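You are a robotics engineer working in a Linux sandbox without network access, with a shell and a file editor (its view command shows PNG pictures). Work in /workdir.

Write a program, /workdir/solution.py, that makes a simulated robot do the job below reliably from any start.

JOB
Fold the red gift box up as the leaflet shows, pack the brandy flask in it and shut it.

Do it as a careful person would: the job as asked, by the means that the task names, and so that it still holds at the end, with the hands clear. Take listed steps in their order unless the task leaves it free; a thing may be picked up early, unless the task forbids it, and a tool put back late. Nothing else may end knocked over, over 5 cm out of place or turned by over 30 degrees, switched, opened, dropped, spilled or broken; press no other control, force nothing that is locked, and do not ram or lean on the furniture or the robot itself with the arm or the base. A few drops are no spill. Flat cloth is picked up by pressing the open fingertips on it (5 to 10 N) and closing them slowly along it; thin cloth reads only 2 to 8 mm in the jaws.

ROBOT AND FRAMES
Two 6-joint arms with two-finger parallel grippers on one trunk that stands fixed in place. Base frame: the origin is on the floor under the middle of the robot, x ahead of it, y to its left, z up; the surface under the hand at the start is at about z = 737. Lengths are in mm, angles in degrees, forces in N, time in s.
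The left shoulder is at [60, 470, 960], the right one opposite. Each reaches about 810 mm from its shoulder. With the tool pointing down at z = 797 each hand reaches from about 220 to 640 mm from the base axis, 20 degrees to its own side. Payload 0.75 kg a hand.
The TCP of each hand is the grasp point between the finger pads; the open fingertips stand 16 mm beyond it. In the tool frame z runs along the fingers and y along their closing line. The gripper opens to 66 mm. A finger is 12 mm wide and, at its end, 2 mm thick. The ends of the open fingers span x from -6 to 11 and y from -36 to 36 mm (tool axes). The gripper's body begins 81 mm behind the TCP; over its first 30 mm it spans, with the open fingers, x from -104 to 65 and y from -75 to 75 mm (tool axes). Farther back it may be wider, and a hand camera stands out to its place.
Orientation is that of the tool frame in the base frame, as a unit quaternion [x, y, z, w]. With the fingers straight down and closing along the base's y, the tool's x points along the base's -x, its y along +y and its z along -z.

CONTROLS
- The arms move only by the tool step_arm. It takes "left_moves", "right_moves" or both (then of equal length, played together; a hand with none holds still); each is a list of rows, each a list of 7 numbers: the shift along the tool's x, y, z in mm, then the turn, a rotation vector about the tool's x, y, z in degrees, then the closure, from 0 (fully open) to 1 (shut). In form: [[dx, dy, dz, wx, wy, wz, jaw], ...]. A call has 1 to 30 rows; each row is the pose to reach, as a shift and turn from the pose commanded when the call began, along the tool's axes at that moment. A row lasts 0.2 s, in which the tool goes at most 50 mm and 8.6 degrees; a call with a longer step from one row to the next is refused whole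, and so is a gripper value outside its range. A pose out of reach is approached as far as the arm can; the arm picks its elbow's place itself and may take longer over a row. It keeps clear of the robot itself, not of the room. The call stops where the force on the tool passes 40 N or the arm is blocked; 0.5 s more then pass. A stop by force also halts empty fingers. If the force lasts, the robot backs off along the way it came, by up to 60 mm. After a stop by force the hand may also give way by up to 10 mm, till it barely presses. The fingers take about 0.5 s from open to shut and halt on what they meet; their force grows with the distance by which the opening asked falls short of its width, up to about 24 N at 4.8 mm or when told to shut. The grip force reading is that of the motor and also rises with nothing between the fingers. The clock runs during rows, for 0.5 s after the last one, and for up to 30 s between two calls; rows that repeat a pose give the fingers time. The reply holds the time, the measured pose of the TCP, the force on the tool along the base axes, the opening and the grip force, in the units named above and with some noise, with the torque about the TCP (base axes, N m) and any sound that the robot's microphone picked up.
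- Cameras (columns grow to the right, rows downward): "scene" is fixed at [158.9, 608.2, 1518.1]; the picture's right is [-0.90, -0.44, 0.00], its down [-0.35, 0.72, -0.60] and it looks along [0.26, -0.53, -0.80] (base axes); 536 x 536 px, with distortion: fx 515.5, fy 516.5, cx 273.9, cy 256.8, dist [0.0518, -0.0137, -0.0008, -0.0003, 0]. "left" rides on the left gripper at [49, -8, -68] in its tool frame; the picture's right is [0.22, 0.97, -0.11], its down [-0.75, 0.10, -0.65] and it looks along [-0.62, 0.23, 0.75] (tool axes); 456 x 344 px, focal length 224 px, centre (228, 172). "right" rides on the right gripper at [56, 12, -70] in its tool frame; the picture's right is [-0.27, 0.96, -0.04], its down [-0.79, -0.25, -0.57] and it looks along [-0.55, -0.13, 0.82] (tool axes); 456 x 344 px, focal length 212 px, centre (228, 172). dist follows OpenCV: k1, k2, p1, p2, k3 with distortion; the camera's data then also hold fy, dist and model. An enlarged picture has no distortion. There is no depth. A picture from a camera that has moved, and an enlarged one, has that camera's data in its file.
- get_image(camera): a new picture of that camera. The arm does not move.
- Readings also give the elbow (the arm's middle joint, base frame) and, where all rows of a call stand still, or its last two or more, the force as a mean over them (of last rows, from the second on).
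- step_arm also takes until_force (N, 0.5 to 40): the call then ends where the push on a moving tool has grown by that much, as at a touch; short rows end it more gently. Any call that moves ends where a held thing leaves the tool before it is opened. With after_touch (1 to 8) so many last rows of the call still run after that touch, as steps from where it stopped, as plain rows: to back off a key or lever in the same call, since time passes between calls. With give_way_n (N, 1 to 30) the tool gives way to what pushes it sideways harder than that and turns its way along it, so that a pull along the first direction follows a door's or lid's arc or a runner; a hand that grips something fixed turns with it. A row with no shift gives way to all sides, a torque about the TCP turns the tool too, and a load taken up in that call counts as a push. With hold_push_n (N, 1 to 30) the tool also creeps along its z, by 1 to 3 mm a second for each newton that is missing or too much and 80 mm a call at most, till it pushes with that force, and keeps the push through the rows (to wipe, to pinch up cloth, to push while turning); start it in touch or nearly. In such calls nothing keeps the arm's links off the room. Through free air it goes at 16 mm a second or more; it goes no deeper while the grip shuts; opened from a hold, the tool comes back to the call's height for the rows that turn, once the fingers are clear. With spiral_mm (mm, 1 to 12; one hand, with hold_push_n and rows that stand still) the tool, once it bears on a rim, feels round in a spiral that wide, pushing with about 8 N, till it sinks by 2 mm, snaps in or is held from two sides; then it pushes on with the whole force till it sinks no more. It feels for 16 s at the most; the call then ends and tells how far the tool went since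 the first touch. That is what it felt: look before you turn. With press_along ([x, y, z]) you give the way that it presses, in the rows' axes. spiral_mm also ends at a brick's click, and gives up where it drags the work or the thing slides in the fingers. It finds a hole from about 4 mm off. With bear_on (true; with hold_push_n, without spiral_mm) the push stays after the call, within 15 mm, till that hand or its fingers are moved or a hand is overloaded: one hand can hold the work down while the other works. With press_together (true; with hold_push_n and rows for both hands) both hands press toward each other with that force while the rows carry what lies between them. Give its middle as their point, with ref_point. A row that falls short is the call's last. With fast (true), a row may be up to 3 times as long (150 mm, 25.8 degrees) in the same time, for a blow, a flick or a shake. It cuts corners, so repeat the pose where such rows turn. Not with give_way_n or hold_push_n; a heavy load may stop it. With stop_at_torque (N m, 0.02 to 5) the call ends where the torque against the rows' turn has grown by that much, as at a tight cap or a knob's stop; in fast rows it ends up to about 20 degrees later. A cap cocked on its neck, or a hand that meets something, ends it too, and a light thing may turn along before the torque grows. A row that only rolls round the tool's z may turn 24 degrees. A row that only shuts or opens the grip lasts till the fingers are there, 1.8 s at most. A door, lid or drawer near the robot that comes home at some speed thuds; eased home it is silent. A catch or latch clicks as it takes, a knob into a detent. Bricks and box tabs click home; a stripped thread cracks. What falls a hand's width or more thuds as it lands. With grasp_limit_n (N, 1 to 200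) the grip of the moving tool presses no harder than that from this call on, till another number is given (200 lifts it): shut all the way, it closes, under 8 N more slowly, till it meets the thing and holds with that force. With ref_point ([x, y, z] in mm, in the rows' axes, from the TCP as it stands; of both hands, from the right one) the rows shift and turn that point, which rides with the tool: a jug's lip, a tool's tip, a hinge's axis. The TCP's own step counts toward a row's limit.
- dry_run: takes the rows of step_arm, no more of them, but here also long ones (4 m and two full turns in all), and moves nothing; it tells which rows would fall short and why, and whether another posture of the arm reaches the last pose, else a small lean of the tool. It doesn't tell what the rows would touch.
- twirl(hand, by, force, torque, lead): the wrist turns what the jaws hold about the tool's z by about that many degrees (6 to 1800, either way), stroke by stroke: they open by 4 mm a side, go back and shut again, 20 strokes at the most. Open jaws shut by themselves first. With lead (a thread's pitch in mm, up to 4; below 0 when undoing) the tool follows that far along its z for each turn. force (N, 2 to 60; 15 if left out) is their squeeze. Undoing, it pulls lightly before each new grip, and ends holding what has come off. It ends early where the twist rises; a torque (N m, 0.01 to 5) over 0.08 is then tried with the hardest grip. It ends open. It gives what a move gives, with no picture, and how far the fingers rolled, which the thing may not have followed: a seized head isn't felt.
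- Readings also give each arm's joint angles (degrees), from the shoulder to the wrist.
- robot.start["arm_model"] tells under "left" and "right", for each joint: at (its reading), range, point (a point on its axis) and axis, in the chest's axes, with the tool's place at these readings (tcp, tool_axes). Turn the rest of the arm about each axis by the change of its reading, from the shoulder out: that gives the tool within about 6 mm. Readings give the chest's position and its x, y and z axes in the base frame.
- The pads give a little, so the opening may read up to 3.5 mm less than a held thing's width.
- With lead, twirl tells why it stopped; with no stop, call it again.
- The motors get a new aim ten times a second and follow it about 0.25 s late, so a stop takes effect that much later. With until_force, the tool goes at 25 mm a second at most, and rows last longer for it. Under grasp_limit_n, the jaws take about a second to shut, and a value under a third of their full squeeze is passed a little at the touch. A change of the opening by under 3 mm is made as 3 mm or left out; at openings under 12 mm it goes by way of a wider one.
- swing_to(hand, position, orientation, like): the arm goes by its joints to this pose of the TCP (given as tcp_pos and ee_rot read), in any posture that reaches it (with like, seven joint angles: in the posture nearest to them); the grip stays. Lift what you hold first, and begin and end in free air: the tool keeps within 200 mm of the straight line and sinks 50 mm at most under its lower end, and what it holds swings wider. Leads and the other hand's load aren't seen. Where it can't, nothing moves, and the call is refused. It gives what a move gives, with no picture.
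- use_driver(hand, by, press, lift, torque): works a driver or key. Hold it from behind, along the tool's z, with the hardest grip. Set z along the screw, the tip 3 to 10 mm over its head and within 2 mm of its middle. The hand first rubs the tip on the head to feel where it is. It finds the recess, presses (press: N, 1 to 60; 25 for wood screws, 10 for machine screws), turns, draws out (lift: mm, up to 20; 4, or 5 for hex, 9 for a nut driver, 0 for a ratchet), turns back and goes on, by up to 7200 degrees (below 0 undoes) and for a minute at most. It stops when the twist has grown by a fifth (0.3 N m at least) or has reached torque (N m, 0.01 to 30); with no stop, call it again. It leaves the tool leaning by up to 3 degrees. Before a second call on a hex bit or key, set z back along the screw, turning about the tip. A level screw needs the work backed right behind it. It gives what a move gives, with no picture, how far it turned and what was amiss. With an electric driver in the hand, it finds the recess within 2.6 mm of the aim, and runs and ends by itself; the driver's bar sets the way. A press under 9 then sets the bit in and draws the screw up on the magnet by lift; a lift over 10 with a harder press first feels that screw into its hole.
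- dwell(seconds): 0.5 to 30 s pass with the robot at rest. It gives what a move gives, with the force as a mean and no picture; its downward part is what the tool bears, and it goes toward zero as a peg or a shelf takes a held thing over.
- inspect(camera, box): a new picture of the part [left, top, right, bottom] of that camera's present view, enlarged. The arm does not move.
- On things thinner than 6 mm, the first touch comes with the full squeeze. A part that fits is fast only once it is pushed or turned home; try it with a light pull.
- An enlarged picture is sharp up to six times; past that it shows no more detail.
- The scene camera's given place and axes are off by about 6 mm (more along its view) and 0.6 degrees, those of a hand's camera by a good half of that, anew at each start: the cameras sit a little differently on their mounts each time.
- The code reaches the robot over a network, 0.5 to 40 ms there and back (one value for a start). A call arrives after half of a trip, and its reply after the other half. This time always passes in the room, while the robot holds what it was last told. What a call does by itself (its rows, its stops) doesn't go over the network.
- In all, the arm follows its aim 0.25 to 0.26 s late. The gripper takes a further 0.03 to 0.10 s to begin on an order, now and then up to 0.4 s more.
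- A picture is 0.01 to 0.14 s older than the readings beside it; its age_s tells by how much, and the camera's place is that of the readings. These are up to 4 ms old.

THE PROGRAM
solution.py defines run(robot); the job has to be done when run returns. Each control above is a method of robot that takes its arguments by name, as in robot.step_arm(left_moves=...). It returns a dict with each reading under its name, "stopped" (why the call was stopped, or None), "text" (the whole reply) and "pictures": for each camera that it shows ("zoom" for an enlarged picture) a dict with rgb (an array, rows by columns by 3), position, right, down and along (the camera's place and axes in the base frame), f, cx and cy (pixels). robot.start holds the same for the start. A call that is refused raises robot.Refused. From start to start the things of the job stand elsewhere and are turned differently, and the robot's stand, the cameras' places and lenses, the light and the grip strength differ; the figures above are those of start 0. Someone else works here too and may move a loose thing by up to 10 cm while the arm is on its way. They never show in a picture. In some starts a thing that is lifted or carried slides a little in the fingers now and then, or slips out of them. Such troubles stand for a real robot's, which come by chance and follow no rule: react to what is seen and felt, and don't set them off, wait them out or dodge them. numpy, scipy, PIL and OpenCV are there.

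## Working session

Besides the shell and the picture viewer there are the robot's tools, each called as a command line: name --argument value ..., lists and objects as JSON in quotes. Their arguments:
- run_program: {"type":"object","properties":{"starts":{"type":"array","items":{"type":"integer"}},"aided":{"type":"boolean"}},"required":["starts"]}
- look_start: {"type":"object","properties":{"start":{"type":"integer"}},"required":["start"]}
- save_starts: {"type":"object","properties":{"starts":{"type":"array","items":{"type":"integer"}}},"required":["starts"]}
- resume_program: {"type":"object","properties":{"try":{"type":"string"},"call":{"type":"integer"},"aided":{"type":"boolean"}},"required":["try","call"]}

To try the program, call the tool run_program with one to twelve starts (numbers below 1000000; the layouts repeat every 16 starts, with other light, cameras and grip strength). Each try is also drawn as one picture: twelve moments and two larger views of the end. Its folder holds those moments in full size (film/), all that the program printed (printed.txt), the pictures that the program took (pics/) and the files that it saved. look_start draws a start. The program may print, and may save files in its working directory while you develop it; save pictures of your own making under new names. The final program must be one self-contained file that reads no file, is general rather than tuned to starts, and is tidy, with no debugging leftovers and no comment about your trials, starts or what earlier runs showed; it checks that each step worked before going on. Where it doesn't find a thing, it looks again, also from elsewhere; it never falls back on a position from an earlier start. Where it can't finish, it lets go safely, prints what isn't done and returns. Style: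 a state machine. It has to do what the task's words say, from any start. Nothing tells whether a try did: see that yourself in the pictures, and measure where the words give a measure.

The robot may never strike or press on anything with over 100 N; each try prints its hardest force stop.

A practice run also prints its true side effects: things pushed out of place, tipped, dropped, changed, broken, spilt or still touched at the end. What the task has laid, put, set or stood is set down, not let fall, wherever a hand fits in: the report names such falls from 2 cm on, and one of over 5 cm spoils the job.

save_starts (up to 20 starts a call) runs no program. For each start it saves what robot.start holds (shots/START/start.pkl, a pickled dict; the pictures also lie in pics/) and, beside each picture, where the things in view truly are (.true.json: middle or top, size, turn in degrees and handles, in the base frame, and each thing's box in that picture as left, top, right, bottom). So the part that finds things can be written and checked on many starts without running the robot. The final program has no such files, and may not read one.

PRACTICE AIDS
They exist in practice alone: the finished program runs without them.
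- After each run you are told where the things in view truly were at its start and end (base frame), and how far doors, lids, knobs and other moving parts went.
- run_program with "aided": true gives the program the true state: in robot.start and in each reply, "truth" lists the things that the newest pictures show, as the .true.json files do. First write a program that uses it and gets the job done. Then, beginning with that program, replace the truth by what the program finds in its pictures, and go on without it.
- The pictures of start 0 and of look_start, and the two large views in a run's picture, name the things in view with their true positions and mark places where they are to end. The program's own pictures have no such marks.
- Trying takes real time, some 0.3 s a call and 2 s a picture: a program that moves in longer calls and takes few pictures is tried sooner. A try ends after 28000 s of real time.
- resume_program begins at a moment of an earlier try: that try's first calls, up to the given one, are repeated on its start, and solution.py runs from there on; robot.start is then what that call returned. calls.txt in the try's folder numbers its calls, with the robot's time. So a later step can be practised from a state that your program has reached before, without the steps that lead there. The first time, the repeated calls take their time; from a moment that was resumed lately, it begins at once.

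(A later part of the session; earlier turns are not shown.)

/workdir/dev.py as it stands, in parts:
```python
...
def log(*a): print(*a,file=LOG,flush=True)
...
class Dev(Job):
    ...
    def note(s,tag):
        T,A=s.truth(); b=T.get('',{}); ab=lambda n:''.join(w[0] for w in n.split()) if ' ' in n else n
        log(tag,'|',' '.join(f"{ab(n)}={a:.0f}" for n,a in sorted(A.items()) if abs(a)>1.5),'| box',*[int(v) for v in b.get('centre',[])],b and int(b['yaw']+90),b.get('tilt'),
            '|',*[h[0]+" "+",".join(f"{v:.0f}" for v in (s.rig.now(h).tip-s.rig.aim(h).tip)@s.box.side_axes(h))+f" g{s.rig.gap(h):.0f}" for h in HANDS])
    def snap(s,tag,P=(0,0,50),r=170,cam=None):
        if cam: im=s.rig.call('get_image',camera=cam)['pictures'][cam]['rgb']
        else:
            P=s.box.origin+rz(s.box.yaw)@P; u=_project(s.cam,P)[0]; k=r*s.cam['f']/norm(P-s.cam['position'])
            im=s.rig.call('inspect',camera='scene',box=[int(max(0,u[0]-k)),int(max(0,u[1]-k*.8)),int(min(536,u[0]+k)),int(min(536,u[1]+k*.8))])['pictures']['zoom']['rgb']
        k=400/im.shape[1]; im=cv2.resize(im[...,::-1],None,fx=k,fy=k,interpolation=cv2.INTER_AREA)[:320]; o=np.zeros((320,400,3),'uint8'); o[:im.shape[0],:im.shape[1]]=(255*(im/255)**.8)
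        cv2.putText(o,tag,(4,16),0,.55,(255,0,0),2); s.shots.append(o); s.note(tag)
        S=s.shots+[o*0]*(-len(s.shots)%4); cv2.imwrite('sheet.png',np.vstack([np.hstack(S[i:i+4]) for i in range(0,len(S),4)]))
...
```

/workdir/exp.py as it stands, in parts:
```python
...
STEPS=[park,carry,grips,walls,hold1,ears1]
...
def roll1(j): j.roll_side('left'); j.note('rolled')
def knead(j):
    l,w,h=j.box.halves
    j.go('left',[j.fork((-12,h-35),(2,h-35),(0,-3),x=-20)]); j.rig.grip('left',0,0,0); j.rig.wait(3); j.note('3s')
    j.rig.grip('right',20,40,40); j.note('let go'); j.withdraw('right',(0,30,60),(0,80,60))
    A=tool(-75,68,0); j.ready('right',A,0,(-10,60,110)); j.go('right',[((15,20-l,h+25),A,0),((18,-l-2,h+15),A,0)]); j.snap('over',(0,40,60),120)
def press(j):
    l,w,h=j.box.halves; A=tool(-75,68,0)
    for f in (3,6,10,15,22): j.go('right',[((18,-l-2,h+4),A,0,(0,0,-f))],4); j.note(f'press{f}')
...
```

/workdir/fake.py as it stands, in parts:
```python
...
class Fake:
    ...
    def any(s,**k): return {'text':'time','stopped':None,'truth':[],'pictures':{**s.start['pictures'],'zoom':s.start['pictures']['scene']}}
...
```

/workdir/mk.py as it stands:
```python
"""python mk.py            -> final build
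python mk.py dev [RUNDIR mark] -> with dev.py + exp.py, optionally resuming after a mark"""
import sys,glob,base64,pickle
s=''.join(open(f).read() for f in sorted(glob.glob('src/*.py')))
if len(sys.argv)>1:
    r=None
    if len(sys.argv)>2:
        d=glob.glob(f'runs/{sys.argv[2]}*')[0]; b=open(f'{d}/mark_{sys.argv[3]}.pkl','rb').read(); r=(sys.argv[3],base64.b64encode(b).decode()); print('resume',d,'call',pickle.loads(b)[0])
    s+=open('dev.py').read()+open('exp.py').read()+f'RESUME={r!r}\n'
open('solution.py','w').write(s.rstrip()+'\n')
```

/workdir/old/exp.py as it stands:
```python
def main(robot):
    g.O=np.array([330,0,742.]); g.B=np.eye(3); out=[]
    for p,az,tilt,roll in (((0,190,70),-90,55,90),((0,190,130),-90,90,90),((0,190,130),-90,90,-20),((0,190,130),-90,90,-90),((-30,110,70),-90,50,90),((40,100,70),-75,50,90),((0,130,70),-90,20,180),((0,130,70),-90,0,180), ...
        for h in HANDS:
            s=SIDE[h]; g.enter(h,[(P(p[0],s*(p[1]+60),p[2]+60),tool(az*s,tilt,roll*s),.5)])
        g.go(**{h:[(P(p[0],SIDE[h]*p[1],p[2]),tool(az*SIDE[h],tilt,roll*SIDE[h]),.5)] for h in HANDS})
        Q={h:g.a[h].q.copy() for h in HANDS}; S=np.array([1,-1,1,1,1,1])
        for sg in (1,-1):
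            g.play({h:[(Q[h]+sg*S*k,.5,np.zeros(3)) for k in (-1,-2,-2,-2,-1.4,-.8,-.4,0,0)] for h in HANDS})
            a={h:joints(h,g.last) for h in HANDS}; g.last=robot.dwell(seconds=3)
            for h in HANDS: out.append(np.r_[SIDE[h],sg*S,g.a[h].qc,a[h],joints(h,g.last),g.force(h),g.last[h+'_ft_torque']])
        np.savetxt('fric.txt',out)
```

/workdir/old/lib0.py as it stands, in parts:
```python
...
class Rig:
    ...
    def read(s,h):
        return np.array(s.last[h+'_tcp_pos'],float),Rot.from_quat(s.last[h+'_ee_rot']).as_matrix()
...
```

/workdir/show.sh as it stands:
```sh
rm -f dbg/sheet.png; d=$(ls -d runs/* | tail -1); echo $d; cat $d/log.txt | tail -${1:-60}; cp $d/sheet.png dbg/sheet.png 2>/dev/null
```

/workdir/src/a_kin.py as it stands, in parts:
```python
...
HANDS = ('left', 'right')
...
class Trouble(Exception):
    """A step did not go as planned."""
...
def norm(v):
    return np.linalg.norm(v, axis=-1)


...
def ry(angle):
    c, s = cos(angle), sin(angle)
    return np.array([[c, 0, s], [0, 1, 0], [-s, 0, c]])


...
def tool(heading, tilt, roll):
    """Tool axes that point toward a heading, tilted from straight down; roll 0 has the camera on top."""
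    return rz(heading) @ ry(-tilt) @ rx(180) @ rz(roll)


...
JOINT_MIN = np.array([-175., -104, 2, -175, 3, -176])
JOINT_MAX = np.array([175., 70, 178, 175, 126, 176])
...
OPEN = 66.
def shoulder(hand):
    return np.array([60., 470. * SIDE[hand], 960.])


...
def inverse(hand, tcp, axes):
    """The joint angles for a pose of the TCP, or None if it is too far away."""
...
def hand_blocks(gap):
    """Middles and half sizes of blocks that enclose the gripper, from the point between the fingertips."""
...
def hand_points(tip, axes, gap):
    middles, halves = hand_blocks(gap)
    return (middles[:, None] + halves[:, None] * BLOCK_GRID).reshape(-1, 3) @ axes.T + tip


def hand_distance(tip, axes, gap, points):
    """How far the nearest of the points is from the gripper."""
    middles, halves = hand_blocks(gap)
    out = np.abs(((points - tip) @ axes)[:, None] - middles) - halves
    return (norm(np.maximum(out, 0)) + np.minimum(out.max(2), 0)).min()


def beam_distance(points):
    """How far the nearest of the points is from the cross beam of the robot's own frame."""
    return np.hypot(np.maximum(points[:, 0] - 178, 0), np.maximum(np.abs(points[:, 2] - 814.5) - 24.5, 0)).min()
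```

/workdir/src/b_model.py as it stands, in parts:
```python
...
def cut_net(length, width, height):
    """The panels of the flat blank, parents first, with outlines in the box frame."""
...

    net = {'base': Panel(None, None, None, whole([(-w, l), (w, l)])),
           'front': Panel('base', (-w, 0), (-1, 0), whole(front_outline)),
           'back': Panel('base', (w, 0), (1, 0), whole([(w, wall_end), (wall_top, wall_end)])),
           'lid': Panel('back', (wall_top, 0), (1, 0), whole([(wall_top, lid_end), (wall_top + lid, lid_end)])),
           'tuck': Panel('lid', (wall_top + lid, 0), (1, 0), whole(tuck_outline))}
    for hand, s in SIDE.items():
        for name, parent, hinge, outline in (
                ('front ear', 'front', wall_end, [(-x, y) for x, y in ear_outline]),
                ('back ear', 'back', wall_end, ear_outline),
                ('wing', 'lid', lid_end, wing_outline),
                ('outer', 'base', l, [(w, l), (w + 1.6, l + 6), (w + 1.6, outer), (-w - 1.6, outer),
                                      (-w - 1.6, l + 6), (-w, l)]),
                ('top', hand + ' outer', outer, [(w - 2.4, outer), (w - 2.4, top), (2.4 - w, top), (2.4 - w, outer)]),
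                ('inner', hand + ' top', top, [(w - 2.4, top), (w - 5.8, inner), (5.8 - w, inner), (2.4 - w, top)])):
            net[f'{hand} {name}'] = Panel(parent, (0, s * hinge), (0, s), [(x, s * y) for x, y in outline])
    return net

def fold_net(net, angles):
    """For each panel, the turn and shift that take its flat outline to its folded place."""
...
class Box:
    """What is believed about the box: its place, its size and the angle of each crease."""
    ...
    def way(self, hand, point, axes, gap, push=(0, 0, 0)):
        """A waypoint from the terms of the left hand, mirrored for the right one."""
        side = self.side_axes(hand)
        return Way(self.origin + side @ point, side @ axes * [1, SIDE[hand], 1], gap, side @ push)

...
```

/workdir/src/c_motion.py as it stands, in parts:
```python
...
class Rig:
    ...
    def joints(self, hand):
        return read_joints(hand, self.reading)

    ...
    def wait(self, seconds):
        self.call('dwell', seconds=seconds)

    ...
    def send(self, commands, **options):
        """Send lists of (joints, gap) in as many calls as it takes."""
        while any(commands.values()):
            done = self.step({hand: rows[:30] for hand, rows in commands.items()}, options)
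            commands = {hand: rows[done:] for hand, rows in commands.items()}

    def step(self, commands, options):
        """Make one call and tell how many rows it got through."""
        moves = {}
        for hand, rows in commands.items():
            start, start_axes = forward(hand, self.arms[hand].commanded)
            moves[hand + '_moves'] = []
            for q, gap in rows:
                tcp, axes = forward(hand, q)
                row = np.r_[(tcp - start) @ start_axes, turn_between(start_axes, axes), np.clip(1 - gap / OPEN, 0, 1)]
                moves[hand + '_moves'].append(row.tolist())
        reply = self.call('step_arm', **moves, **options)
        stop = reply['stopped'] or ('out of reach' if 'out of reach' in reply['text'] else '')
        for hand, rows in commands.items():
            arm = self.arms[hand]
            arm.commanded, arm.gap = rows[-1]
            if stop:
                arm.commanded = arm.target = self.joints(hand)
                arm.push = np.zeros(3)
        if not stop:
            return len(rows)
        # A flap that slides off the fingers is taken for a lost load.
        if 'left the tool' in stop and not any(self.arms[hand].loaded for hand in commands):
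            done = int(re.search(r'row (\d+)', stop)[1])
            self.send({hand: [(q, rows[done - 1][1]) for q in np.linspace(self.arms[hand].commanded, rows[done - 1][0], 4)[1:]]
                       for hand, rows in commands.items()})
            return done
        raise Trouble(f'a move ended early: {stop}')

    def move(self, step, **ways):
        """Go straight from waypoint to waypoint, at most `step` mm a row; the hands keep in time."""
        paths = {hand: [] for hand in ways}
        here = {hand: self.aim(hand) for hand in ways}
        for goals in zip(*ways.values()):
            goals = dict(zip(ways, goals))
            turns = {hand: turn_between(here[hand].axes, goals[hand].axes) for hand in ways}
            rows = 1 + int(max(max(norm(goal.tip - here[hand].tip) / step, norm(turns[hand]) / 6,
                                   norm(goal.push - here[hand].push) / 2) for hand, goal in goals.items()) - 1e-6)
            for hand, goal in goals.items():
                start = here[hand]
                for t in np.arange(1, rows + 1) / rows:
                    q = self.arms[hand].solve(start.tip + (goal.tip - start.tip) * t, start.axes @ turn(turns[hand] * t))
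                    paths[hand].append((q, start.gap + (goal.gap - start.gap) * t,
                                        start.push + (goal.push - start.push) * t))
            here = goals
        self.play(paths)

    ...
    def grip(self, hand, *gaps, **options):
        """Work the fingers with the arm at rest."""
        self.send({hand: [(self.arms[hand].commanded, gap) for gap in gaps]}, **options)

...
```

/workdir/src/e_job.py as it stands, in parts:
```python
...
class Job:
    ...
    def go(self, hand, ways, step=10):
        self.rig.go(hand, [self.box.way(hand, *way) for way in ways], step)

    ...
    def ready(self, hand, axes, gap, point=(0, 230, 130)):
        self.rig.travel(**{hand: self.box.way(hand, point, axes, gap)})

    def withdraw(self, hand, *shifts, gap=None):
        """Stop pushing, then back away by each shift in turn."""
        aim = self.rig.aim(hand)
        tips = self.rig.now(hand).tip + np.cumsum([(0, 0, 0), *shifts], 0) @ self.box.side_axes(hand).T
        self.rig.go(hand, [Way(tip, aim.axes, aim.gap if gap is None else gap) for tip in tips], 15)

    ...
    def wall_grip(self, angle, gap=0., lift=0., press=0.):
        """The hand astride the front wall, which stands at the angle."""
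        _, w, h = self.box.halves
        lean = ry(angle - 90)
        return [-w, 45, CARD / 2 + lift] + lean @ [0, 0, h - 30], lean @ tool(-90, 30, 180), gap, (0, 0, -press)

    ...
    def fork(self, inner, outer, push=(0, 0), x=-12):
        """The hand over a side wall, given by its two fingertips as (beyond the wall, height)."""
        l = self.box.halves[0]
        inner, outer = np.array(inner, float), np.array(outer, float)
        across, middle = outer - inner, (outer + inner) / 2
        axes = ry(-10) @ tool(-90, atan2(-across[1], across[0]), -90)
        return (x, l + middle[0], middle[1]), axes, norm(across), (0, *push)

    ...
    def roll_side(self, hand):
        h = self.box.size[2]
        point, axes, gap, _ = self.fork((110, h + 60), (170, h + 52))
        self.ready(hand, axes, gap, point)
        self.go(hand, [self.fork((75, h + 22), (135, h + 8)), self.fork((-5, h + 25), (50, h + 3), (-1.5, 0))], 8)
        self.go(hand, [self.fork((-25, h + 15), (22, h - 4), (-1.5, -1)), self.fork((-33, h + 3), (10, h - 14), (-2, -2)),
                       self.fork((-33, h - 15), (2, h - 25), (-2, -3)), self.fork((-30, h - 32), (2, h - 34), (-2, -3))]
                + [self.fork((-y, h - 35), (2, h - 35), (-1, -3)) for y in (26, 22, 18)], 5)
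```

```bash
cd /workdir && cat > design.py <<'E'
"""offline helper: clearance of hands against the box and each other. path(l,w,h) yields ({hand:(point,axes,gap)},angles,touch)"""
import itertools
for f in ('a_kin','b_model','c_motion'): exec(open(f'src/{f}.py').read())
np.set_printoptions(precision=0,suppress=True,linewidth=200)
def cloud(dims):
    N=cut_net(*dims); C={}
    for n,pn in N.items():
        p=np.array(pn.outline,'float32'); lo,hi=p.min(0),p.max(0)
        G=[(x,y) for x in np.arange(lo[0],hi[0],12) for y in np.arange(lo[1],hi[1],12) if cv2.pointPolygonTest(p,(float(x),float(y)),False)>0]
        G+=[a+(b-a)*t for a,b in zip(p,np.roll(p,-1,0)) for t in np.arange(0,1,6/max(6,np.linalg.norm(b-a)))]
        C[n]=np.c_[np.array(G),np.zeros(len(G))]
    return N,C
DIMS=[(176,111,54),(194,93,45)]; CL={d:cloud(d) for d in DIMS}
def check(path,O=(345,0,742),dims=DIMS):
    out={}
    def up(k,v): out[k]=min(out.get(k,99),v)
    for d in dims:
        N,C=CL[d]; B=Box(O,0,d)
        for hands,ang,touch in path(*B.halves):
            T=fold_net(N,ang); W={h:B.way(h,*w[:3])[:3] for h,w in hands.items()}
            for h,(p,R,gap) in W.items():
                m,r=hand_blocks(gap)
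                for n in C:
                    if n=='base': continue
                    P=C[n]@T[n][0].T+T[n][1]+O; D=np.abs(((P-p)@R)[:,None]-m)-r
                    D=(np.linalg.norm(np.maximum(D,0),axis=2)+np.minimum(D.max(2),0)).min(0)
                    if any(t in n for t in touch): D=np.r_[D[:5],D[11:]+8]
                    up(h[0]+':'+n,D.min())
                Hp=hand_points(p,R,gap); up(h[0]+':table',Hp[:225,2].min()-O[2]-3); up('beam',beam_distance(Hp))
                up(h[0]+':reach',(515-np.linalg.norm(p-R[:,2]*216-shoulder(h)))/2); q=inverse(h,p-R[:,2]*16,R)
                up(h[0]+':q',-99 if q is None else min(q[4]-6,(q-JOINT_MIN).min(),(JOINT_MAX-q).min()-4))
            if len(W)>1: up('hands',min(hand_distance(*W[a],hand_points(*W[b])) for a,b in (HANDS,HANDS[::-1])))
    return out
def best(make,*grids,n=6):
    res=[]
    for a in itertools.product(*grids):
        o=check(make(*a)); k=sorted(o,key=o.get)[:3]; res.append((-o[k[0]],a,[(x,round(o[x])) for x in k]))
    for r in sorted(res)[:n]: print(r[1:])
def side(h,o=90,t=90,i=90): return {h+' outer':o,h+' top':t,h+' inner':i,h+' front ear':90,h+' back ear':90}
E
cat > /tmp/d.py <<'E'
exec(open('design.py').read())
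def make(fx,lean,hd,tilt,roll,x):
    def path(l,w,h):
        yield {'left':((fx,l-3,h-35),ry(lean)@tool(-90,0,-90),9),'right':((x,-l-2,h+4),tool(hd,tilt,roll),0)},{'front':80,'back':81,**side('left')},['left outer','left top','left inner','left front','left back']
    return path
best(make,(-12,-20),(-10,-20),(-75,-85,-95),(45,55,65,75),(0,-45,-90,45),(15,25),n=10)
E
python /tmp/d.py
```

```text
((-20, -20, -75, 75, -90, 25), [('r:lid', -8), ('hands', -3), ('r:table', -2)])
((-12, -20, -75, 75, -90, 25), [('r:lid', -8), ('hands', -7), ('r:table', -2)])
((-20, -10, -75, 75, -90, 15), [('hands', -8), ('r:front', -3), ('r:table', -2)])
((-12, -20, -85, 55, -90, 15), [('r:lid', -8), ('hands', -8), ('r:tuck', 1)])
((-12, -10, -75, 75, -90, 25), [('hands', -9), ('r:lid', -8), ('r:table', -2)])
((-20, -20, -75, 75, -90, 15), [('hands', -9), ('r:front', -3), ('r:table', -2)])
((-20, -20, -85, 65, -90, 15), [('r:lid', -9), ('hands', 0), ('l:front', 1)])
((-20, -20, -85, 75, -90, 15), [('r:lid', -9), ('r:table', -2), ('l:front', 1)])
((-20, -10, -85, 75, -90, 15), [('r:lid', -9), ('hands', -6), ('r:table', -2)])
((-12, -20, -85, 65, -90, 15), [('r:lid', -9), ('hands', -5), ('l:front', 9)])
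```

```bash
cd /workdir
python - <<'E'
s=open('src/e_job.py').read()
a=s.index("        self.go(hand, [self.fork((-25, h + 15)")
s=s[:a]+'''        self.go(hand, [self.fork((-25, h + 15), (33, h - 4), (-1.5, -1)), self.fork((-31, h + 6), (30, h - 10), (-1, -2))], 5)
        self.note('k3')
        self.go(hand, [self.fork((-12, h + 3), (50, h - 8), (0, -3))], 5)
        self.note('d1')
        self.go(hand, [self.fork((3, h), (65, h - 8), (1, -3))], 5)
        self.note('d2')
        self.go(hand, [self.fork((13, h - 5), (75, h - 10), (1, -4))], 5)
        self.note('d3')
        self.rig.wait(4)
        self.snap('d3',cam='left')
        self.go(hand, [self.fork((-5, h + 8), (45, h - 12), (0, -2)), self.fork((-20, h + 8), (26, h - 12), (-1, -2)), self.fork((-33, h + 3), (8, h - 14), (-2, -2))], 5)
        self.note('k3')
        self.go(hand, [self.fork((-33, h - 15), (2, h - 25), (-2, -3))], 5)
        self.note('k4')
        self.go(hand, [self.fork((-30, h - 32), (2, h - 34), (-2, -3))], 5)
        self.note('k5')
        self.go(hand, [self.fork((-y, h - 35), (2, h - 35), (-1, -3)) for y in (26, 22, 18)], 5)
'''
open('src/e_job.py','w').write(s)
s=open('exp.py').read()
s=s[:s.index('def knead')]+'''def knead(j):
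    l,w,h=j.box.halves
    j.go('left',[j.fork((-12,h-35),(2,h-35),(0,-3))]); j.note('a')
    j.rig.grip('left',0,0,0); j.note('shut'); j.rig.wait(4); j.note('4s')
    j.rig.grip('left',40,40,40); j.snap('open',cam='left')
STEPS+=[raise1,roll1,knead]
'''
open('exp.py','w').write(s)
E
python mk.py dev 029 raise1 && python fake.py
```

```text
resume runs/029_start1 call 89
k3 ; d1 ; d2 ; d3 ; d3 ; k3 ; k4 ; k5 ; rolled ; #roll1 ; a ; shut ; 4s ; open ; #knead ; 
```

resume_program --try "029_start1" --call 89 --aided true

```text
start 1: the program ran to its end; ended at 296 s after 19 calls; force stops 0; side effects: gift box front is still touched; gift box left inner is still touched; picture: runs/034_start1/film.png
truly, at the start (base frame, mm): red gift box middle [386.0, -28.0, 744.0], turned -104.0 degrees; brandy flask middle [417.0, -240.0, 755.0], turned -163.0 degrees; red gift box inside top [390.0, -29.0, 745.0], turned -104.0 degrees; red gift box left front ear middle [345.0, 97.0, 744.0], turned to -0.0 degrees (shut 90.0, open 0.0); red gift box left outer wall middle [414.0, 85.0, 744.0], turned to -0.0 degrees (shut 90.0, open 0.0); red gift box left wall top middle [420.0, 110.0, 744.0], turned to 0.0 degrees (shut 90.0, open 0.0); red gift box left inner wall middle [426.0, 134.0, 744.0], turned to 0.0 degrees (shut 90.0, open 0.0); red gift box front wall middle [317.0, -11.0, 744.0], turned to 0.0 degrees (shut 90.0, open 0.0); red gift box left back ear middle [481.0, 63.0, 744.0], turned to 0.0 degrees (shut 90.0, open 0.0); red gift box back wall middle [456.0, -46.0, 744.0], turned to -0.0 degrees (shut 90.0, open 0.0); red gift box left lid wing middle [548.0, 33.0, 744.0], turned to 0.0 degrees (shut 90.0, open 0.0); red gift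 box right inner wall middle [346.0, -191.0, 744.0], turned to 0.0 degrees (shut 90.0, open 0.0); red gift box right front ear middle [291.0, -120.0, 744.0], turned to -0.0 degrees (shut 90.0, open 0.0); red gift box right back ear middle [427.0, -154.0, 744.0], turned to 0.0 degrees (shut 90.0, open 0.0); red gift box right wall top middle [352.0, -167.0, 744.0], turned to 0.0 degrees (shut 90.0, open 0.0); red gift box right outer wall middle [358.0, -142.0, 744.0], turned to -0.0 degrees (shut 90.0, open 0.0)
truly, at the end (base frame, mm): red gift box middle [349.0, -13.0, 744.0], turned -91.0 degrees; brandy flask middle [501.0, -333.0, 755.0], turned -162.0 degrees; red gift box inside top [353.0, -13.0, 745.0], turned -91.0 degrees; red gift box left outer wall middle [350.0, 82.0, 766.0], turned to 87.9 degrees (shut 90.0, open 0.0); red gift box left inner wall middle [350.0, 68.0, 773.0], turned to 94.6 degrees (shut 90.0, open 0.0); red gift box left wall top middle [350.0, 80.0, 790.0], turned to 61.5 degrees (shut 90.0, open 0.0); red gift box left back ear middle [381.0, 78.0, 768.0], turned to 88.9 degrees (shut 90.0, open 0.0); red gift box front wall middle [299.0, -12.0, 766.0], turned to 87.0 degrees (shut 90.0, open 0.0); red gift box right front ear middle [298.0, -124.0, 765.0], turned to 1.3 degrees (shut 90.0, open 0.0); red gift box right outer wall middle [348.0, -130.0, 744.0], turned to 0.5 degrees (shut 90.0, open 0.0); red gift box left lid wing middle [414.0, 85.0, 836.0], turned to 0.0 degrees (shut 90.0, open 0.0); red gift box back wall middle [402.0, -13.0, 766.0], turned to 80.7 degrees (shut 90.0, open 0.0); red gift box right back ear middle [401.0, -125.0, 765.0], turned to -1.4 degrees (shut 90.0, open 0.0); red gift box right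 lid wing middle [412.0, -112.0, 836.0], turned to 1.0 degrees (shut 90.0, open 0.0); red gift box lid middle [413.0, -13.0, 835.0], turned to 0.5 degrees (shut 90.0, open 0.0); red gift box tuck flap middle [422.0, -14.0, 901.0], turned to 1.4 degrees (shut 90.0, open 0.0)
truly, parts that move: red gift box left front ear turns from 90 (shut) to 0 (open) degrees: -0 at the start, -0 to 110.5 on the way, 89.5 at the end; red gift box left outer wall turns from 90 (shut) to 0 (open) degrees: -0 at the start, -0 to 91.4 on the way, 87.9 at the end; red gift box left wall top turns from 90 (shut) to 0 (open) degrees: 0 at the start, 0 to 89.7 on the way, 61.5 at the end; red gift box left inner wall turns from 90 (shut) to 0 (open) degrees: 0 at the start, 0 to 117.4 on the way, 94.6 at the end; red gift box front wall turns from 90 (shut) to 0 (open) degrees: 0 at the start, 0 to 87 on the way, 87 at the end; red gift box left back ear turns from 90 (shut) to 0 (open) degrees: 0 at the start, 0 to 104.8 on the way, 88.9 at the end; red gift box back wall turns from 90 (shut) to 0 (open) degrees: -0 at the start, -0 to 80.7 on the way, 80.7 at the end; red gift box left lid wing turns from 90 (shut) to 0 (open) degrees: 0 at the start, 0 to 0 on the way, 0 at the end
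```

```bash
cd /workdir && sh show.sh
```

```text
runs/034_start1
k3 | back=74 front=86 lbe=100 lfe=110 li=25 lo=91 lt=63 ri=10 | box 346 -10 744 0 0 | l 0,-0,1 g61 r 4,-3,11 g3
d1 | back=75 front=86 lbe=85 lfe=101 li=23 lo=76 lt=76 ri=10 | box 346 -10 744 0 0 | l -0,-4,4 g61 r 4,-3,11 g3
d2 | back=75 front=86 lbe=80 lfe=101 li=22 lo=64 lt=81 ri=10 | box 346 -10 744 0 0 | l -0,-4,6 g61 r 4,-3,11 g3
d3 | back=76 front=86 lbe=78 lfe=101 li=20 lo=57 lt=86 ri=10 | box 346 -10 744 0 0 | l -0,-8,9 g61 r 4,-3,11 g3
d3 | back=77 front=86 lbe=77 lfe=101 li=17 lo=54 lt=90 | box 346 -10 744 0 0 | l -1,-6,8 g61 r 4,-3,11 g3
k3 | back=77 front=86 lbe=105 lfe=101 li=17 lo=91 lt=75 | box 346 -10 744 0 0 | l -2,-3,1 g44 r 4,-3,11 g3
k4 | back=77 front=86 lbe=96 lfe=106 li=75 lo=91 lt=56 | box 346 -11 744 0 0 | l -0,1,5 g30 r 4,-3,11 g3
k5 | back=78 front=86 lbe=95 lfe=99 li=85 lo=91 lt=62 | box 346 -11 744 -1 0 | l 1,-1,4 g30 r 4,-3,11 g3
  TEXT 101 ['stopped in row 3 (left hand): the held thing left the tool; the commanded pose is now the measured one']
rolled | back=78 front=87 lbe=89 lfe=91 li=103 lo=89 lt=60 | box 346 -12 744 0 0 | l 1,-1,4 g20 r 5,-2,11 g3
MARK roll1 102
  TEXT 103 ['stopped in row 1 (left hand): the held thing left the tool; the commanded pose is now the measured one']
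a | back=80 front=87 lbe=89 lfe=89 li=111 lo=90 lt=61 | box 349 -13 744 -1 0 | l 3,-2,4 g13 r 7,-1,11 g3
shut | back=80 front=87 lbe=90 lfe=90 li=117 lo=90 lt=62 | box 349 -13 744 -1 0 | l 4,-0,4 g8 r 7,-1,11 g3
4s | back=81 front=87 lbe=90 lfe=90 li=117 lo=90 lt=62 | box 349 -13 744 -1 0 | l 4,-0,4 g8 r 7,-1,11 g3
open | back=81 front=87 lbe=89 lfe=90 li=95 lo=88 lt=62 | box 349 -13 744 -1 0 | l 4,-1,4 g40 r 7,-1,11 g3
MARK knead 108
```

```bash
cd /workdir && python - <<'E'
s=open('exp.py').read()
s=s[:s.index('def knead')]+'''def pull1(j):
    l,w,h=j.box.halves
    j.go('right',[j.wall_grip(96,press=10)]); j.note('up')
    j.rig.grip('left',0,0,0,0,0); j.note('clamped'); j.rig.wait(3)
    j.rig.grip('right',20,40,40); j.note('let go'); j.withdraw('right',(0,30,60),(0,80,60))
    A=tool(-90,60,0); j.ready('right',A,OPEN,(w+35,150,230)); j.go('right',[((w+40,20,205),A,OPEN),((w+40,10,165),A,OPEN)]); j.note('astride')
    for x in (w-30,w-45,w-60): j.go('right',[((x,10,165),A,OPEN)],5); j.note(f'pull{x-w}')
def relax(j):
    for i in range(2):
        j.rig.grip('left',12,12,12); j.note('open'); j.rig.grip('left',0,0,0,0,0); j.note('shut')
    j.rig.grip('left',40,40,40); j.snap('x',cam='left')
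STEPS+=[raise1,roll1,pull1,relax]
'''
open('exp.py','w').write(s)
E
python mk.py dev 034 roll1 && python fake.py
```

```text
resume runs/034_start1 call 102
up ; clamped ; let go ; astride ; pull-30.0 ; pull-45.0 ; pull-60.0 ; #pull1 ; open ; shut ; open ; shut ; x ; #relax ; 
```

resume_program --try "034_start1" --call 102 --aided true

```text
start 1: the program ran to its end; ended at 325 s after 17 calls; force stops 0; side effects: gift box left inner is still touched; picture: runs/035_start1/film.png
truly, at the start (base frame, mm): red gift box middle [386.0, -28.0, 744.0], turned -104.0 degrees; brandy flask middle [417.0, -240.0, 755.0], turned -163.0 degrees; red gift box inside top [390.0, -29.0, 745.0], turned -104.0 degrees; red gift box left front ear middle [345.0, 97.0, 744.0], turned to -0.0 degrees (shut 90.0, open 0.0); red gift box left outer wall middle [414.0, 85.0, 744.0], turned to -0.0 degrees (shut 90.0, open 0.0); red gift box left wall top middle [420.0, 110.0, 744.0], turned to 0.0 degrees (shut 90.0, open 0.0); red gift box left inner wall middle [426.0, 134.0, 744.0], turned to 0.0 degrees (shut 90.0, open 0.0); red gift box front wall middle [317.0, -11.0, 744.0], turned to 0.0 degrees (shut 90.0, open 0.0); red gift box left back ear middle [481.0, 63.0, 744.0], turned to 0.0 degrees (shut 90.0, open 0.0); red gift box back wall middle [456.0, -46.0, 744.0], turned to -0.0 degrees (shut 90.0, open 0.0); red gift box left lid wing middle [548.0, 33.0, 744.0], turned to 0.0 degrees (shut 90.0, open 0.0); red gift box right inner wall middle [346.0, -191.0, 744.0], turned to 0.0 degrees (shut 90.0, open 0.0); red gift box right front ear middle [291.0, -120.0, 744.0], turned to -0.0 degrees (shut 90.0, open 0.0); red gift box right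 back ear middle [427.0, -154.0, 744.0], turned to 0.0 degrees (shut 90.0, open 0.0); red gift box right wall top middle [352.0, -167.0, 744.0], turned to 0.0 degrees (shut 90.0, open 0.0); red gift box right outer wall middle [358.0, -142.0, 744.0], turned to -0.0 degrees (shut 90.0, open 0.0)
truly, at the end (base frame, mm): red gift box middle [348.0, -14.0, 744.0], turned -91.0 degrees; brandy flask middle [501.0, -333.0, 755.0], turned -162.0 degrees; red gift box inside top [352.0, -14.0, 745.0], turned -91.0 degrees; red gift box left front ear middle [316.0, 77.0, 769.0], turned to 88.8 degrees (shut 90.0, open 0.0); red gift box left inner wall middle [349.0, 64.0, 774.0], turned to 92.0 degrees (shut 90.0, open 0.0); red gift box left outer wall middle [350.0, 81.0, 766.0], turned to 87.9 degrees (shut 90.0, open 0.0); red gift box left wall top middle [349.0, 78.0, 791.0], turned to 58.2 degrees (shut 90.0, open 0.0); red gift box left back ear middle [382.0, 76.0, 769.0], turned to 88.9 degrees (shut 90.0, open 0.0); red gift box tuck flap middle [427.0, -16.0, 900.0], turned to 1.4 degrees (shut 90.0, open 0.0); red gift box front wall middle [294.0, -14.0, 765.0], turned to 77.3 degrees (shut 90.0, open 0.0); red gift box left lid wing middle [417.0, 83.0, 835.0], turned to 0.0 degrees (shut 90.0, open 0.0); red gift box back wall middle [402.0, -15.0, 766.0], turned to 78.7 degrees (shut 90.0, open 0.0); red gift box lid middle [415.0, -15.0, 835.0], turned to 0.4 degrees (shut 90.0, open 0.0); red gift box right lid wing middle [413.0, -114.0, 835.0], turned to 1.0 degrees (shut 90.0, open 0.0); red gift box right front ear middle [293.0, -126.0, 765.0], turned to 1.3 degrees (shut 90.0, open 0.0); red gift box right back ear middle [400.0, -127.0, 765.0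], turned to -1.4 degrees (shut 90.0, open 0.0)
truly, parts that move: red gift box left front ear turns from 90 (shut) to 0 (open) degrees: -0 at the start, -0 to 110.5 on the way, 88.8 at the end; red gift box left outer wall turns from 90 (shut) to 0 (open) degrees: -0 at the start, -0 to 91.4 on the way, 87.9 at the end; red gift box left wall top turns from 90 (shut) to 0 (open) degrees: 0 at the start, 0 to 89.7 on the way, 58.2 at the end; red gift box left inner wall turns from 90 (shut) to 0 (open) degrees: 0 at the start, 0 to 118.7 on the way, 92 at the end; red gift box front wall turns from 90 (shut) to 0 (open) degrees: 0 at the start, 0 to 92 on the way, 77.3 at the end; red gift box left back ear turns from 90 (shut) to 0 (open) degrees: 0 at the start, 0 to 104.8 on the way, 88.9 at the end; red gift box back wall turns from 90 (shut) to 0 (open) degrees: -0 at the start, -0 to 80.9 on the way, 78.7 at the end; red gift box left lid wing turns from 90 (shut) to 0 (open) degrees: 0 at the start, 0 to 0 on the way, 0 at the end
```

```bash
cd /workdir && sh show.sh
```

```text
runs/035_start1
up | back=79 front=92 lbe=89 lfe=91 li=103 lo=89 lt=61 ri=10 | box 353 -7 744 0 0 | l 7,4,5 g20 r 4,-3,11 g3
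clamped | back=80 front=92 lbe=90 lfe=90 li=118 lo=90 lt=62 ri=10 | box 355 -8 744 0 0 | l 10,7,5 g8 r 6,-2,11 g3
let go | back=81 front=92 lbe=90 lfe=90 li=118 lo=90 lt=62 | box 347 -17 745 -1 1 | l 3,-1,5 g8 r 7,-2,6 g39
astride | back=81 front=91 lbe=90 lfe=90 li=118 lo=90 lt=62 | box 348 -16 745 0 1 | l 3,-1,5 g8 r 7,1,22 g66
pull-30.0 | back=81 front=90 lbe=90 lfe=90 li=118 lo=90 lt=62 | box 348 -16 745 0 1 | l 3,-1,5 g8 r 8,-1,20 g66
pull-45.0 | back=81 front=90 lbe=90 lfe=90 li=118 lo=90 lt=62 | box 348 -16 745 0 1 | l 3,-1,5 g8 r 8,-1,20 g66
pull-60.0 | back=81 front=90 lbe=90 lfe=90 li=118 lo=90 lt=62 | box 348 -16 745 0 1 | l 3,-1,5 g8 r 8,-2,18 g66
MARK pull1 113
open | back=80 front=80 lbe=90 lfe=90 li=115 lo=90 lt=59 | box 347 -15 744 0 0 | l 2,-1,5 g12 r 8,-2,18 g66
shut | back=80 front=80 lbe=90 lfe=90 li=119 lo=90 lt=61 | box 348 -17 744 0 0 | l 2,-1,5 g8 r 8,-2,18 g66
open | back=81 front=80 lbe=90 lfe=90 li=116 lo=90 lt=61 | box 348 -17 744 0 0 | l 2,-2,6 g11 r 8,-2,18 g66
shut | back=81 front=80 lbe=90 lfe=90 li=118 lo=90 lt=62 | box 348 -18 745 0 0 | l 3,-3,6 g8 r 8,-2,18 g66
x | back=79 front=77 lbe=89 lfe=89 li=92 lo=88 lt=58 | box 348 -14 744 -1 0 | l 3,-3,6 g40 r 8,-2,18 g66
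MARK relax 119
```

```bash
cd /workdir
python - <<'E'
s=open('src/c_motion.py').read()
a=s.index("        for hand, rows in commands.items():\n            arm = self.arms[hand]\n            arm.commanded, arm.gap = rows[-1]"); b=s.index("    def move(self")
s=s[:a]+'''        done = int(re.search(r'row (\\d+)', stop)[1]) if 'left the tool' in stop else len(rows)
        for hand, rows in commands.items():
            self.arms[hand].commanded, self.arms[hand].gap = rows[done - 1]
        if stop:
            self.recover(stop, any(self.arms[hand].loaded for hand in commands))
        return done

    def recover(self, stop, loaded):
        """A stop makes both arms' readings their commands; a flap sliding off the fingers is no reason for one."""
        wanted = {hand: arm.commanded for hand, arm in self.arms.items()}
        for hand, arm in self.arms.items():
            arm.commanded = self.joints(hand)
        if 'left the tool' in stop and not loaded:
            self.send({hand: [(q, arm.gap) for q in np.linspace(arm.commanded, wanted[hand], 5)[1:]]
                       for hand, arm in self.arms.items()})
            return
        for arm in self.arms.values():
            arm.target, arm.push = arm.commanded, np.zeros(3)
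        raise Trouble(f'a move ended early: {stop}')

'''+s[b:]
open('src/c_motion.py','w').write(s)
E
python mk.py dev 029 raise1 && python fake.py
```

```text
resume runs/029_start1 call 89
k3 ; d1 ; d2 ; d3 ; d3 ; k3 ; k4 ; k5 ; rolled ; #roll1 ; up ; clamped ; let go ; astride ; pull-30.0 ; pull-45.0 ; pull-60.0 ; #pull1 ; open ; shut ; open ; shut ; x ; #relax ; 
```

resume_program --try "029_start1" --call 89 --aided true

```text
start 1: the program ran to its end; ended at 325 s after 30 calls; force stops 0; side effects: gift box flap is still touched; gift box left inner is still touched; picture: runs/036_start1/film.png
truly, at the start (base frame, mm): red gift box middle [386.0, -28.0, 744.0], turned -104.0 degrees; brandy flask middle [417.0, -240.0, 755.0], turned -163.0 degrees; red gift box inside top [390.0, -29.0, 745.0], turned -104.0 degrees; red gift box left front ear middle [345.0, 97.0, 744.0], turned to -0.0 degrees (shut 90.0, open 0.0); red gift box left outer wall middle [414.0, 85.0, 744.0], turned to -0.0 degrees (shut 90.0, open 0.0); red gift box left wall top middle [420.0, 110.0, 744.0], turned to 0.0 degrees (shut 90.0, open 0.0); red gift box left inner wall middle [426.0, 134.0, 744.0], turned to 0.0 degrees (shut 90.0, open 0.0); red gift box front wall middle [317.0, -11.0, 744.0], turned to 0.0 degrees (shut 90.0, open 0.0); red gift box left back ear middle [481.0, 63.0, 744.0], turned to 0.0 degrees (shut 90.0, open 0.0); red gift box back wall middle [456.0, -46.0, 744.0], turned to -0.0 degrees (shut 90.0, open 0.0); red gift box left lid wing middle [548.0, 33.0, 744.0], turned to 0.0 degrees (shut 90.0, open 0.0); red gift box right inner wall middle [346.0, -191.0, 744.0], turned to 0.0 degrees (shut 90.0, open 0.0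); red gift box right front ear middle [291.0, -120.0, 744.0], turned to -0.0 degrees (shut 90.0, open 0.0); red gift box right back ear middle [427.0, -154.0, 744.0], turned to 0.0 degrees (shut 90.0, open 0.0); red gift box right wall top middle [352.0, -167.0, 744.0], turned to 0.0 degrees (shut 90.0, open 0.0); red gift box right outer wall middle [358.0, -142.0, 744.0], turned to -0.0 degrees (shut 90.0, open 0.0)
truly, at the end (base frame, mm): red gift box middle [337.0, -13.0, 745.0], turned -96.0 degrees; brandy flask middle [501.0, -333.0, 755.0], turned -162.0 degrees; red gift box inside top [340.0, -13.0, 746.0], turned -96.0 degrees; red gift box left inner wall middle [344.0, 64.0, 775.0], turned to 83.9 degrees (shut 90.0, open 0.0); red gift box left front ear middle [313.0, 81.0, 769.0], turned to 88.7 degrees (shut 90.0, open 0.0); red gift box left outer wall middle [346.0, 82.0, 768.0], turned to 87.5 degrees (shut 90.0, open 0.0); red gift box left wall top middle [345.0, 80.0, 791.0], turned to 63.0 degrees (shut 90.0, open 0.0); red gift box tuck flap middle [372.0, -17.0, 904.0], turned to 1.4 degrees (shut 90.0, open 0.0); red gift box left lid wing middle [389.0, 81.0, 839.0], turned to -0.3 degrees (shut 90.0, open 0.0); red gift box front wall middle [283.0, -7.0, 765.0], turned to 77.9 degrees (shut 90.0, open 0.0); red gift box lid middle [379.0, -17.0, 838.0], turned to 2.6 degrees (shut 90.0, open 0.0); red gift box back wall middle [384.0, -18.0, 769.0], turned to 91.6 degrees (shut 90.0, open 0.0); red gift box right lid wing middle [368.0, -115.0, 839.0], turned to 1.0 degrees (shut 90.0, open 0.0); red gift box right back ear middle [373.0, -129.0, 767.0], turned to -1.4 degrees (shut 90.0, open 0.0); red gift box right front ear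 middle [272.0, -118.0, 765.0], turned to 1.3 degrees (shut 90.0, open 0.0); red gift box right outer wall middle [324.0, -129.0, 745.0], turned to 0.5 degrees (shut 90.0, open 0.0)
truly, parts that move: red gift box left front ear turns from 90 (shut) to 0 (open) degrees: -0 at the start, -0 to 110.5 on the way, 88.7 at the end; red gift box left outer wall turns from 90 (shut) to 0 (open) degrees: -0 at the start, -0 to 91.4 on the way, 87.5 at the end; red gift box left wall top turns from 90 (shut) to 0 (open) degrees: 0 at the start, 0 to 91.6 on the way, 63 at the end; red gift box left inner wall turns from 90 (shut) to 0 (open) degrees: 0 at the start, 0 to 112.6 on the way, 83.9 at the end; red gift box front wall turns from 90 (shut) to 0 (open) degrees: 0 at the start, 0 to 92 on the way, 77.9 at the end; red gift box left back ear turns from 90 (shut) to 0 (open) degrees: 0 at the start, 0 to 103 on the way, 89.3 at the end; red gift box back wall turns from 90 (shut) to 0 (open) degrees: -0 at the start, -0 to 91.6 on the way, 91.6 at the end; red gift box left lid wing turns from 90 (shut) to 0 (open) degrees: 0 at the start, -0.3 to 0 on the way, -0.3 at the end
```

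```bash
cd /workdir && sh show.sh 22
```

```text
runs/036_start1
d3 | back=77 front=86 lbe=77 lfe=101 li=19 lo=55 lt=88 ri=10 | box 346 -10 744 0 0 | l -0,-6,8 g61 r 4,-3,11 g3
d3 | back=78 front=86 lbe=77 lfe=101 li=16 lo=52 lt=92 | box 346 -10 744 0 0 | l -0,-4,8 g61 r 4,-3,11 g3
k3 | back=77 front=86 lbe=103 lfe=101 li=17 lo=90 lt=76 | box 346 -10 744 0 0 | l -2,-2,1 g45 r 4,-3,11 g3
k4 | back=78 front=86 lbe=92 lfe=99 li=59 lo=88 lt=69 | box 346 -11 744 0 0 | l -2,-0,1 g37 r 4,-3,11 g3
k5 | back=78 front=86 lbe=94 lfe=97 li=83 lo=90 lt=66 | box 346 -11 744 0 0 | l -0,-1,2 g30 r 4,-3,11 g3
  TEXT 101 ['stopped in row 3 (left hand): the held thing left the tool; the commanded pose is now the measured one']
rolled | back=80 front=87 lbe=90 lfe=91 li=99 lo=89 lt=66 | box 347 -11 744 -1 0 | l 1,-1,3 g20 r 5,-3,11 g3
MARK roll1 102
up | back=80 front=92 lbe=90 lfe=91 li=98 lo=89 lt=66 | box 350 -9 744 -1 0 | l 6,1,4 g20 r 0,-2,11 g3
clamped | back=81 front=92 lbe=90 lfe=90 li=112 lo=90 lt=68 | box 352 -9 744 -2 0 | l 8,6,4 g8 r 1,-2,11 g3
let go | back=81 front=92 lbe=90 lfe=90 li=113 lo=90 lt=67 | box 346 -16 744 -1 0 | l 1,0,4 g8 r 3,1,-0 g40
astride | back=82 front=90 lbe=90 lfe=90 li=113 lo=90 lt=67 | box 347 -15 744 -1 0 | l 1,0,4 g8 r 1,-1,12 g66
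pull-30.0 | back=82 front=90 lbe=90 lfe=90 li=112 lo=90 lt=68 lid=6 | box 346 -16 744 -1 0 | l 0,-1,4 g8 r 6,-0,10 g66
pull-45.0 | back=88 front=89 lbe=90 lfe=90 li=112 lo=90 lt=68 lid=6 | box 346 -17 745 -1 0 | l -0,-1,4 g8 r 4,-1,9 g66
pull-60.0 | back=91 front=87 lbe=90 lfe=90 li=112 lo=90 lt=68 lid=8 | box 345 -17 744 -1 0 | l -1,-2,4 g8 r 6,-0,9 g66
MARK pull1 113
open | back=91 front=80 lbe=90 lfe=90 li=109 lo=90 lt=68 lid=3 | box 343 -20 747 -2 4 | l -0,-5,5 g11 r 4,-1,9 g66
shut | back=91 front=81 lbe=90 lfe=90 li=111 lo=90 lt=69 lid=3 | box 344 -19 748 -1 4 | l -1,-3,5 g8 r 3,-1,9 g66
open | back=91 front=81 lbe=90 lfe=89 li=107 lo=90 lt=67 lid=2 | box 343 -18 747 -2 4 | l -0,-3,5 g13 r 3,-1,9 g66
shut | back=91 front=81 lbe=90 lfe=90 li=111 lo=90 lt=69 lid=3 | box 344 -20 748 -1 4 | l -0,-4,5 g8 r 3,-1,9 g66
x | back=92 front=78 lbe=89 lfe=89 li=84 lo=88 lt=63 lid=3 | box 337 -13 745 -6 1 | l 0,-4,6 g40 r 3,-1,9 g66
MARK relax 119
```

```bash
cd /workdir && python - <<'E'
s=open('exp.py').read()
s=s[:s.index('def relax')]+'''def relax(j):
    l,w,h=j.box.halves
    for f in (10,18,26,32):
        j.go('left',[j.fork((-3.01,h-38),(-3,h-38),(0,-f))]); j.note(f'press{f}'); log(j.rig.reading['left_ft_force'],j.rig.reading['left_gripper_force'])
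    j.go('left',[j.fork((-3.01+d,h-38),(-3+d,h-38),(0,-26)) for d in (8,-8,8,-8,0)],5); j.note('rock')
    j.rig.grip('left',0,0,0,0,grasp_limit_n=12); j.note('12N')
    j.go('left',[j.fork((-3.01,h-38),(-3,h-38),(0,0))]); j.note('off')
    j.rig.grip('left',40,40,40); j.snap('x',cam='left')
STEPS+=[raise1,roll1,pull1,relax]
'''
open('exp.py','w').write(s)
E
python mk.py dev 036 pull1 && python fake.py
```

```text
resume runs/036_start1 call 113
press10 ; [0.1, -0.4, 0.7] 0.1 ; press18 ; [0.1, -0.4, 0.7] 0.1 ; press26 ; [0.1, -0.4, 0.7] 0.1 ; press32 ; [0.1, -0.4, 0.7] 0.1 ; rock ; 12N ; off ; x ; #relax ; 
```

resume_program --try "036_start1" --call 113 --aided true

```text
start 1: the program ran to its end; ended at 333 s after 9 calls; force stops 0; side effects: the hand isn't clear of gift box; picture: runs/037_start1/film.png
truly, at the start (base frame, mm): red gift box middle [386.0, -28.0, 744.0], turned -104.0 degrees; brandy flask middle [417.0, -240.0, 755.0], turned -163.0 degrees; red gift box inside top [390.0, -29.0, 745.0], turned -104.0 degrees; red gift box left front ear middle [345.0, 97.0, 744.0], turned to -0.0 degrees (shut 90.0, open 0.0); red gift box left outer wall middle [414.0, 85.0, 744.0], turned to -0.0 degrees (shut 90.0, open 0.0); red gift box left wall top middle [420.0, 110.0, 744.0], turned to 0.0 degrees (shut 90.0, open 0.0); red gift box left inner wall middle [426.0, 134.0, 744.0], turned to 0.0 degrees (shut 90.0, open 0.0); red gift box front wall middle [317.0, -11.0, 744.0], turned to 0.0 degrees (shut 90.0, open 0.0); red gift box left back ear middle [481.0, 63.0, 744.0], turned to 0.0 degrees (shut 90.0, open 0.0); red gift box back wall middle [456.0, -46.0, 744.0], turned to -0.0 degrees (shut 90.0, open 0.0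); red gift box left lid wing middle [548.0, 33.0, 744.0], turned to 0.0 degrees (shut 90.0, open 0.0); red gift box right inner wall middle [346.0, -191.0, 744.0], turned to 0.0 degrees (shut 90.0, open 0.0); red gift box right front ear middle [291.0, -120.0, 744.0], turned to -0.0 degrees (shut 90.0, open 0.0); red gift box right back ear middle [427.0, -154.0, 744.0], turned to 0.0 degrees (shut 90.0, open 0.0); red gift box right wall top middle [352.0, -167.0, 744.0], turned to 0.0 degrees (shut 90.0, open 0.0); red gift box right outer wall middle [358.0, -142.0, 744.0], turned to -0.0 degrees (shut 90.0, open 0.0)
truly, at the end (base frame, mm): red gift box middle [329.0, -12.0, 744.0], turned -95.0 degrees; brandy flask middle [501.0, -333.0, 755.0], turned -162.0 degrees; red gift box inside top [333.0, -12.0, 745.0], turned -95.0 degrees; red gift box left inner wall middle [337.0, 75.0, 769.0], turned to 105.2 degrees (shut 90.0, open 0.0); red gift box left outer wall middle [337.0, 82.0, 766.0], turned to 89.6 degrees (shut 90.0, open 0.0); red gift box left wall top middle [337.0, 79.0, 790.0], turned to 73.5 degrees (shut 90.0, open 0.0); red gift box left front ear middle [306.0, 81.0, 768.0], turned to 89.8 degrees (shut 90.0, open 0.0); red gift box tuck flap middle [370.0, -16.0, 902.0], turned to 1.4 degrees (shut 90.0, open 0.0); red gift box left lid wing middle [383.0, 82.0, 837.0], turned to -0.6 degrees (shut 90.0, open 0.0); red gift box lid middle [374.0, -16.0, 836.0], turned to 1.5 degrees (shut 90.0, open 0.0); red gift box front wall middle [277.0, -8.0, 766.0], turned to 81.7 degrees (shut 90.0, open 0.0); red gift box back wall middle [378.0, -16.0, 766.0], turned to 91.6 degrees (shut 90.0, open 0.0); red gift box right lid wing middle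 [366.0, -114.0, 837.0], turned to 1.0 degrees (shut 90.0, open 0.0); red gift box right back ear middle [369.0, -128.0, 765.0], turned to -1.4 degrees (shut 90.0, open 0.0); red gift box right front ear middle [268.0, -119.0, 765.0], turned to 1.3 degrees (shut 90.0, open 0.0); red gift box right outer wall middle [319.0, -128.0, 744.0], turned to 0.5 degrees (shut 90.0, open 0.0)
truly, parts that move: red gift box left front ear turns from 90 (shut) to 0 (open) degrees: -0 at the start, -0 to 110.5 on the way, 89.8 at the end; red gift box left outer wall turns from 90 (shut) to 0 (open) degrees: -0 at the start, -0 to 91.4 on the way, 89.6 at the end; red gift box left wall top turns from 90 (shut) to 0 (open) degrees: 0 at the start, 0 to 91.6 on the way, 73.5 at the end; red gift box left inner wall turns from 90 (shut) to 0 (open) degrees: 0 at the start, 0 to 112.6 on the way, 105.2 at the end; red gift box front wall turns from 90 (shut) to 0 (open) degrees: 0 at the start, 0 to 92 on the way, 81.7 at the end; red gift box left back ear turns from 90 (shut) to 0 (open) degrees: 0 at the start, 0 to 103 on the way, 89.4 at the end; red gift box back wall turns from 90 (shut) to 0 (open) degrees: -0 at the start, -0 to 91.7 on the way, 91.6 at the end; red gift box left lid wing turns from 90 (shut) to 0 (open) degrees: 0 at the start, -0.6 to 0 on the way, -0.6 at the end
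```

```bash
cd /workdir && sh show.sh 22
```

```text
runs/037_start1
press10 | back=91 front=85 lbe=90 lfe=90 li=113 lo=90 lt=67 lid=7 | box 343 -18 745 -1 1 | l -2,-7,7 g8 r 5,-1,10 g66
[2.6, -10.8, 1.6] 30.6
press18 | back=91 front=85 lbe=90 lfe=90 li=113 lo=90 lt=67 lid=8 | box 343 -18 745 -1 1 | l -2,-7,7 g8 r 5,-1,10 g66
[-1.5, -1.9, 13.9] 31.2
press26 | back=91 front=85 lbe=90 lfe=90 li=112 lo=90 lt=68 lid=8 | box 343 -17 745 -1 1 | l -2,-7,6 g8 r 5,-1,10 g66
[1.6, -6.7, 20.6] 31.1
press32 | back=91 front=84 lbe=90 lfe=90 li=112 lo=90 lt=68 lid=8 | box 343 -17 745 -1 1 | l -2,-7,6 g8 r 5,-1,10 g66
[2.7, -7.5, 24.0] 30.8
rock | back=92 front=83 lbe=90 lfe=90 li=108 lo=90 lt=72 lid=6 | box 341 -12 744 -1 0 | l -4,-1,6 g8 r 4,-1,10 g66
12N | back=92 front=82 lbe=90 lfe=89 li=107 lo=90 lt=73 lid=6 | box 341 -12 744 -1 0 | l -4,-1,6 g9 r 4,-1,10 g66
off | back=92 front=82 lbe=90 lfe=89 li=106 lo=90 lt=74 lid=6 | box 345 -14 746 -1 1 | l 1,-4,3 g9 r 4,-1,10 g66
x | back=92 front=82 lbe=89 lfe=90 li=105 lo=90 lt=74 | box 329 -12 744 -5 0 | l 2,-3,4 g40 r 3,-1,9 g66
MARK relax 122
```

```bash
cd /workdir && tail -12 runs/037_start1/calls.txt | cut -c1-200; grep -ril click runs/037_start1 | head; python - <<'E'
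import cv2,glob
f=sorted(glob.glob('runs/037_start1/pics/*left*.png'))[-1]; a=cv2.imread(f)
f2=sorted(glob.glob('runs/031_start1/pics/*.png'))[-1]; b=cv2.imread(f2); print(f,f2,b.shape)
import numpy as np
a=cv2.resize(a,None,fx=1.6,fy=1.6); b=cv2.resize(b,(int(b.shape[1]*a.shape[0]/b.shape[0]),a.shape[0]))
cv2.imwrite('dbg/a.png',np.hstack([a,b]))
E
```

```text
111 316.1 s step_arm
112 317.2 s step_arm
113 318.3 s step_arm
114 319.6 s step_arm
115 321.0 s step_arm
116 322.3 s step_arm
117 323.4 s step_arm
118 327.4 s step_arm
119 328.7 s step_arm
120 331.9 s step_arm
121 333.2 s step_arm
122 333.2 s get_image
runs/037_start1/pics/163_left.png runs/031_start1/pics/140_zoom.png (536, 536, 3)
```

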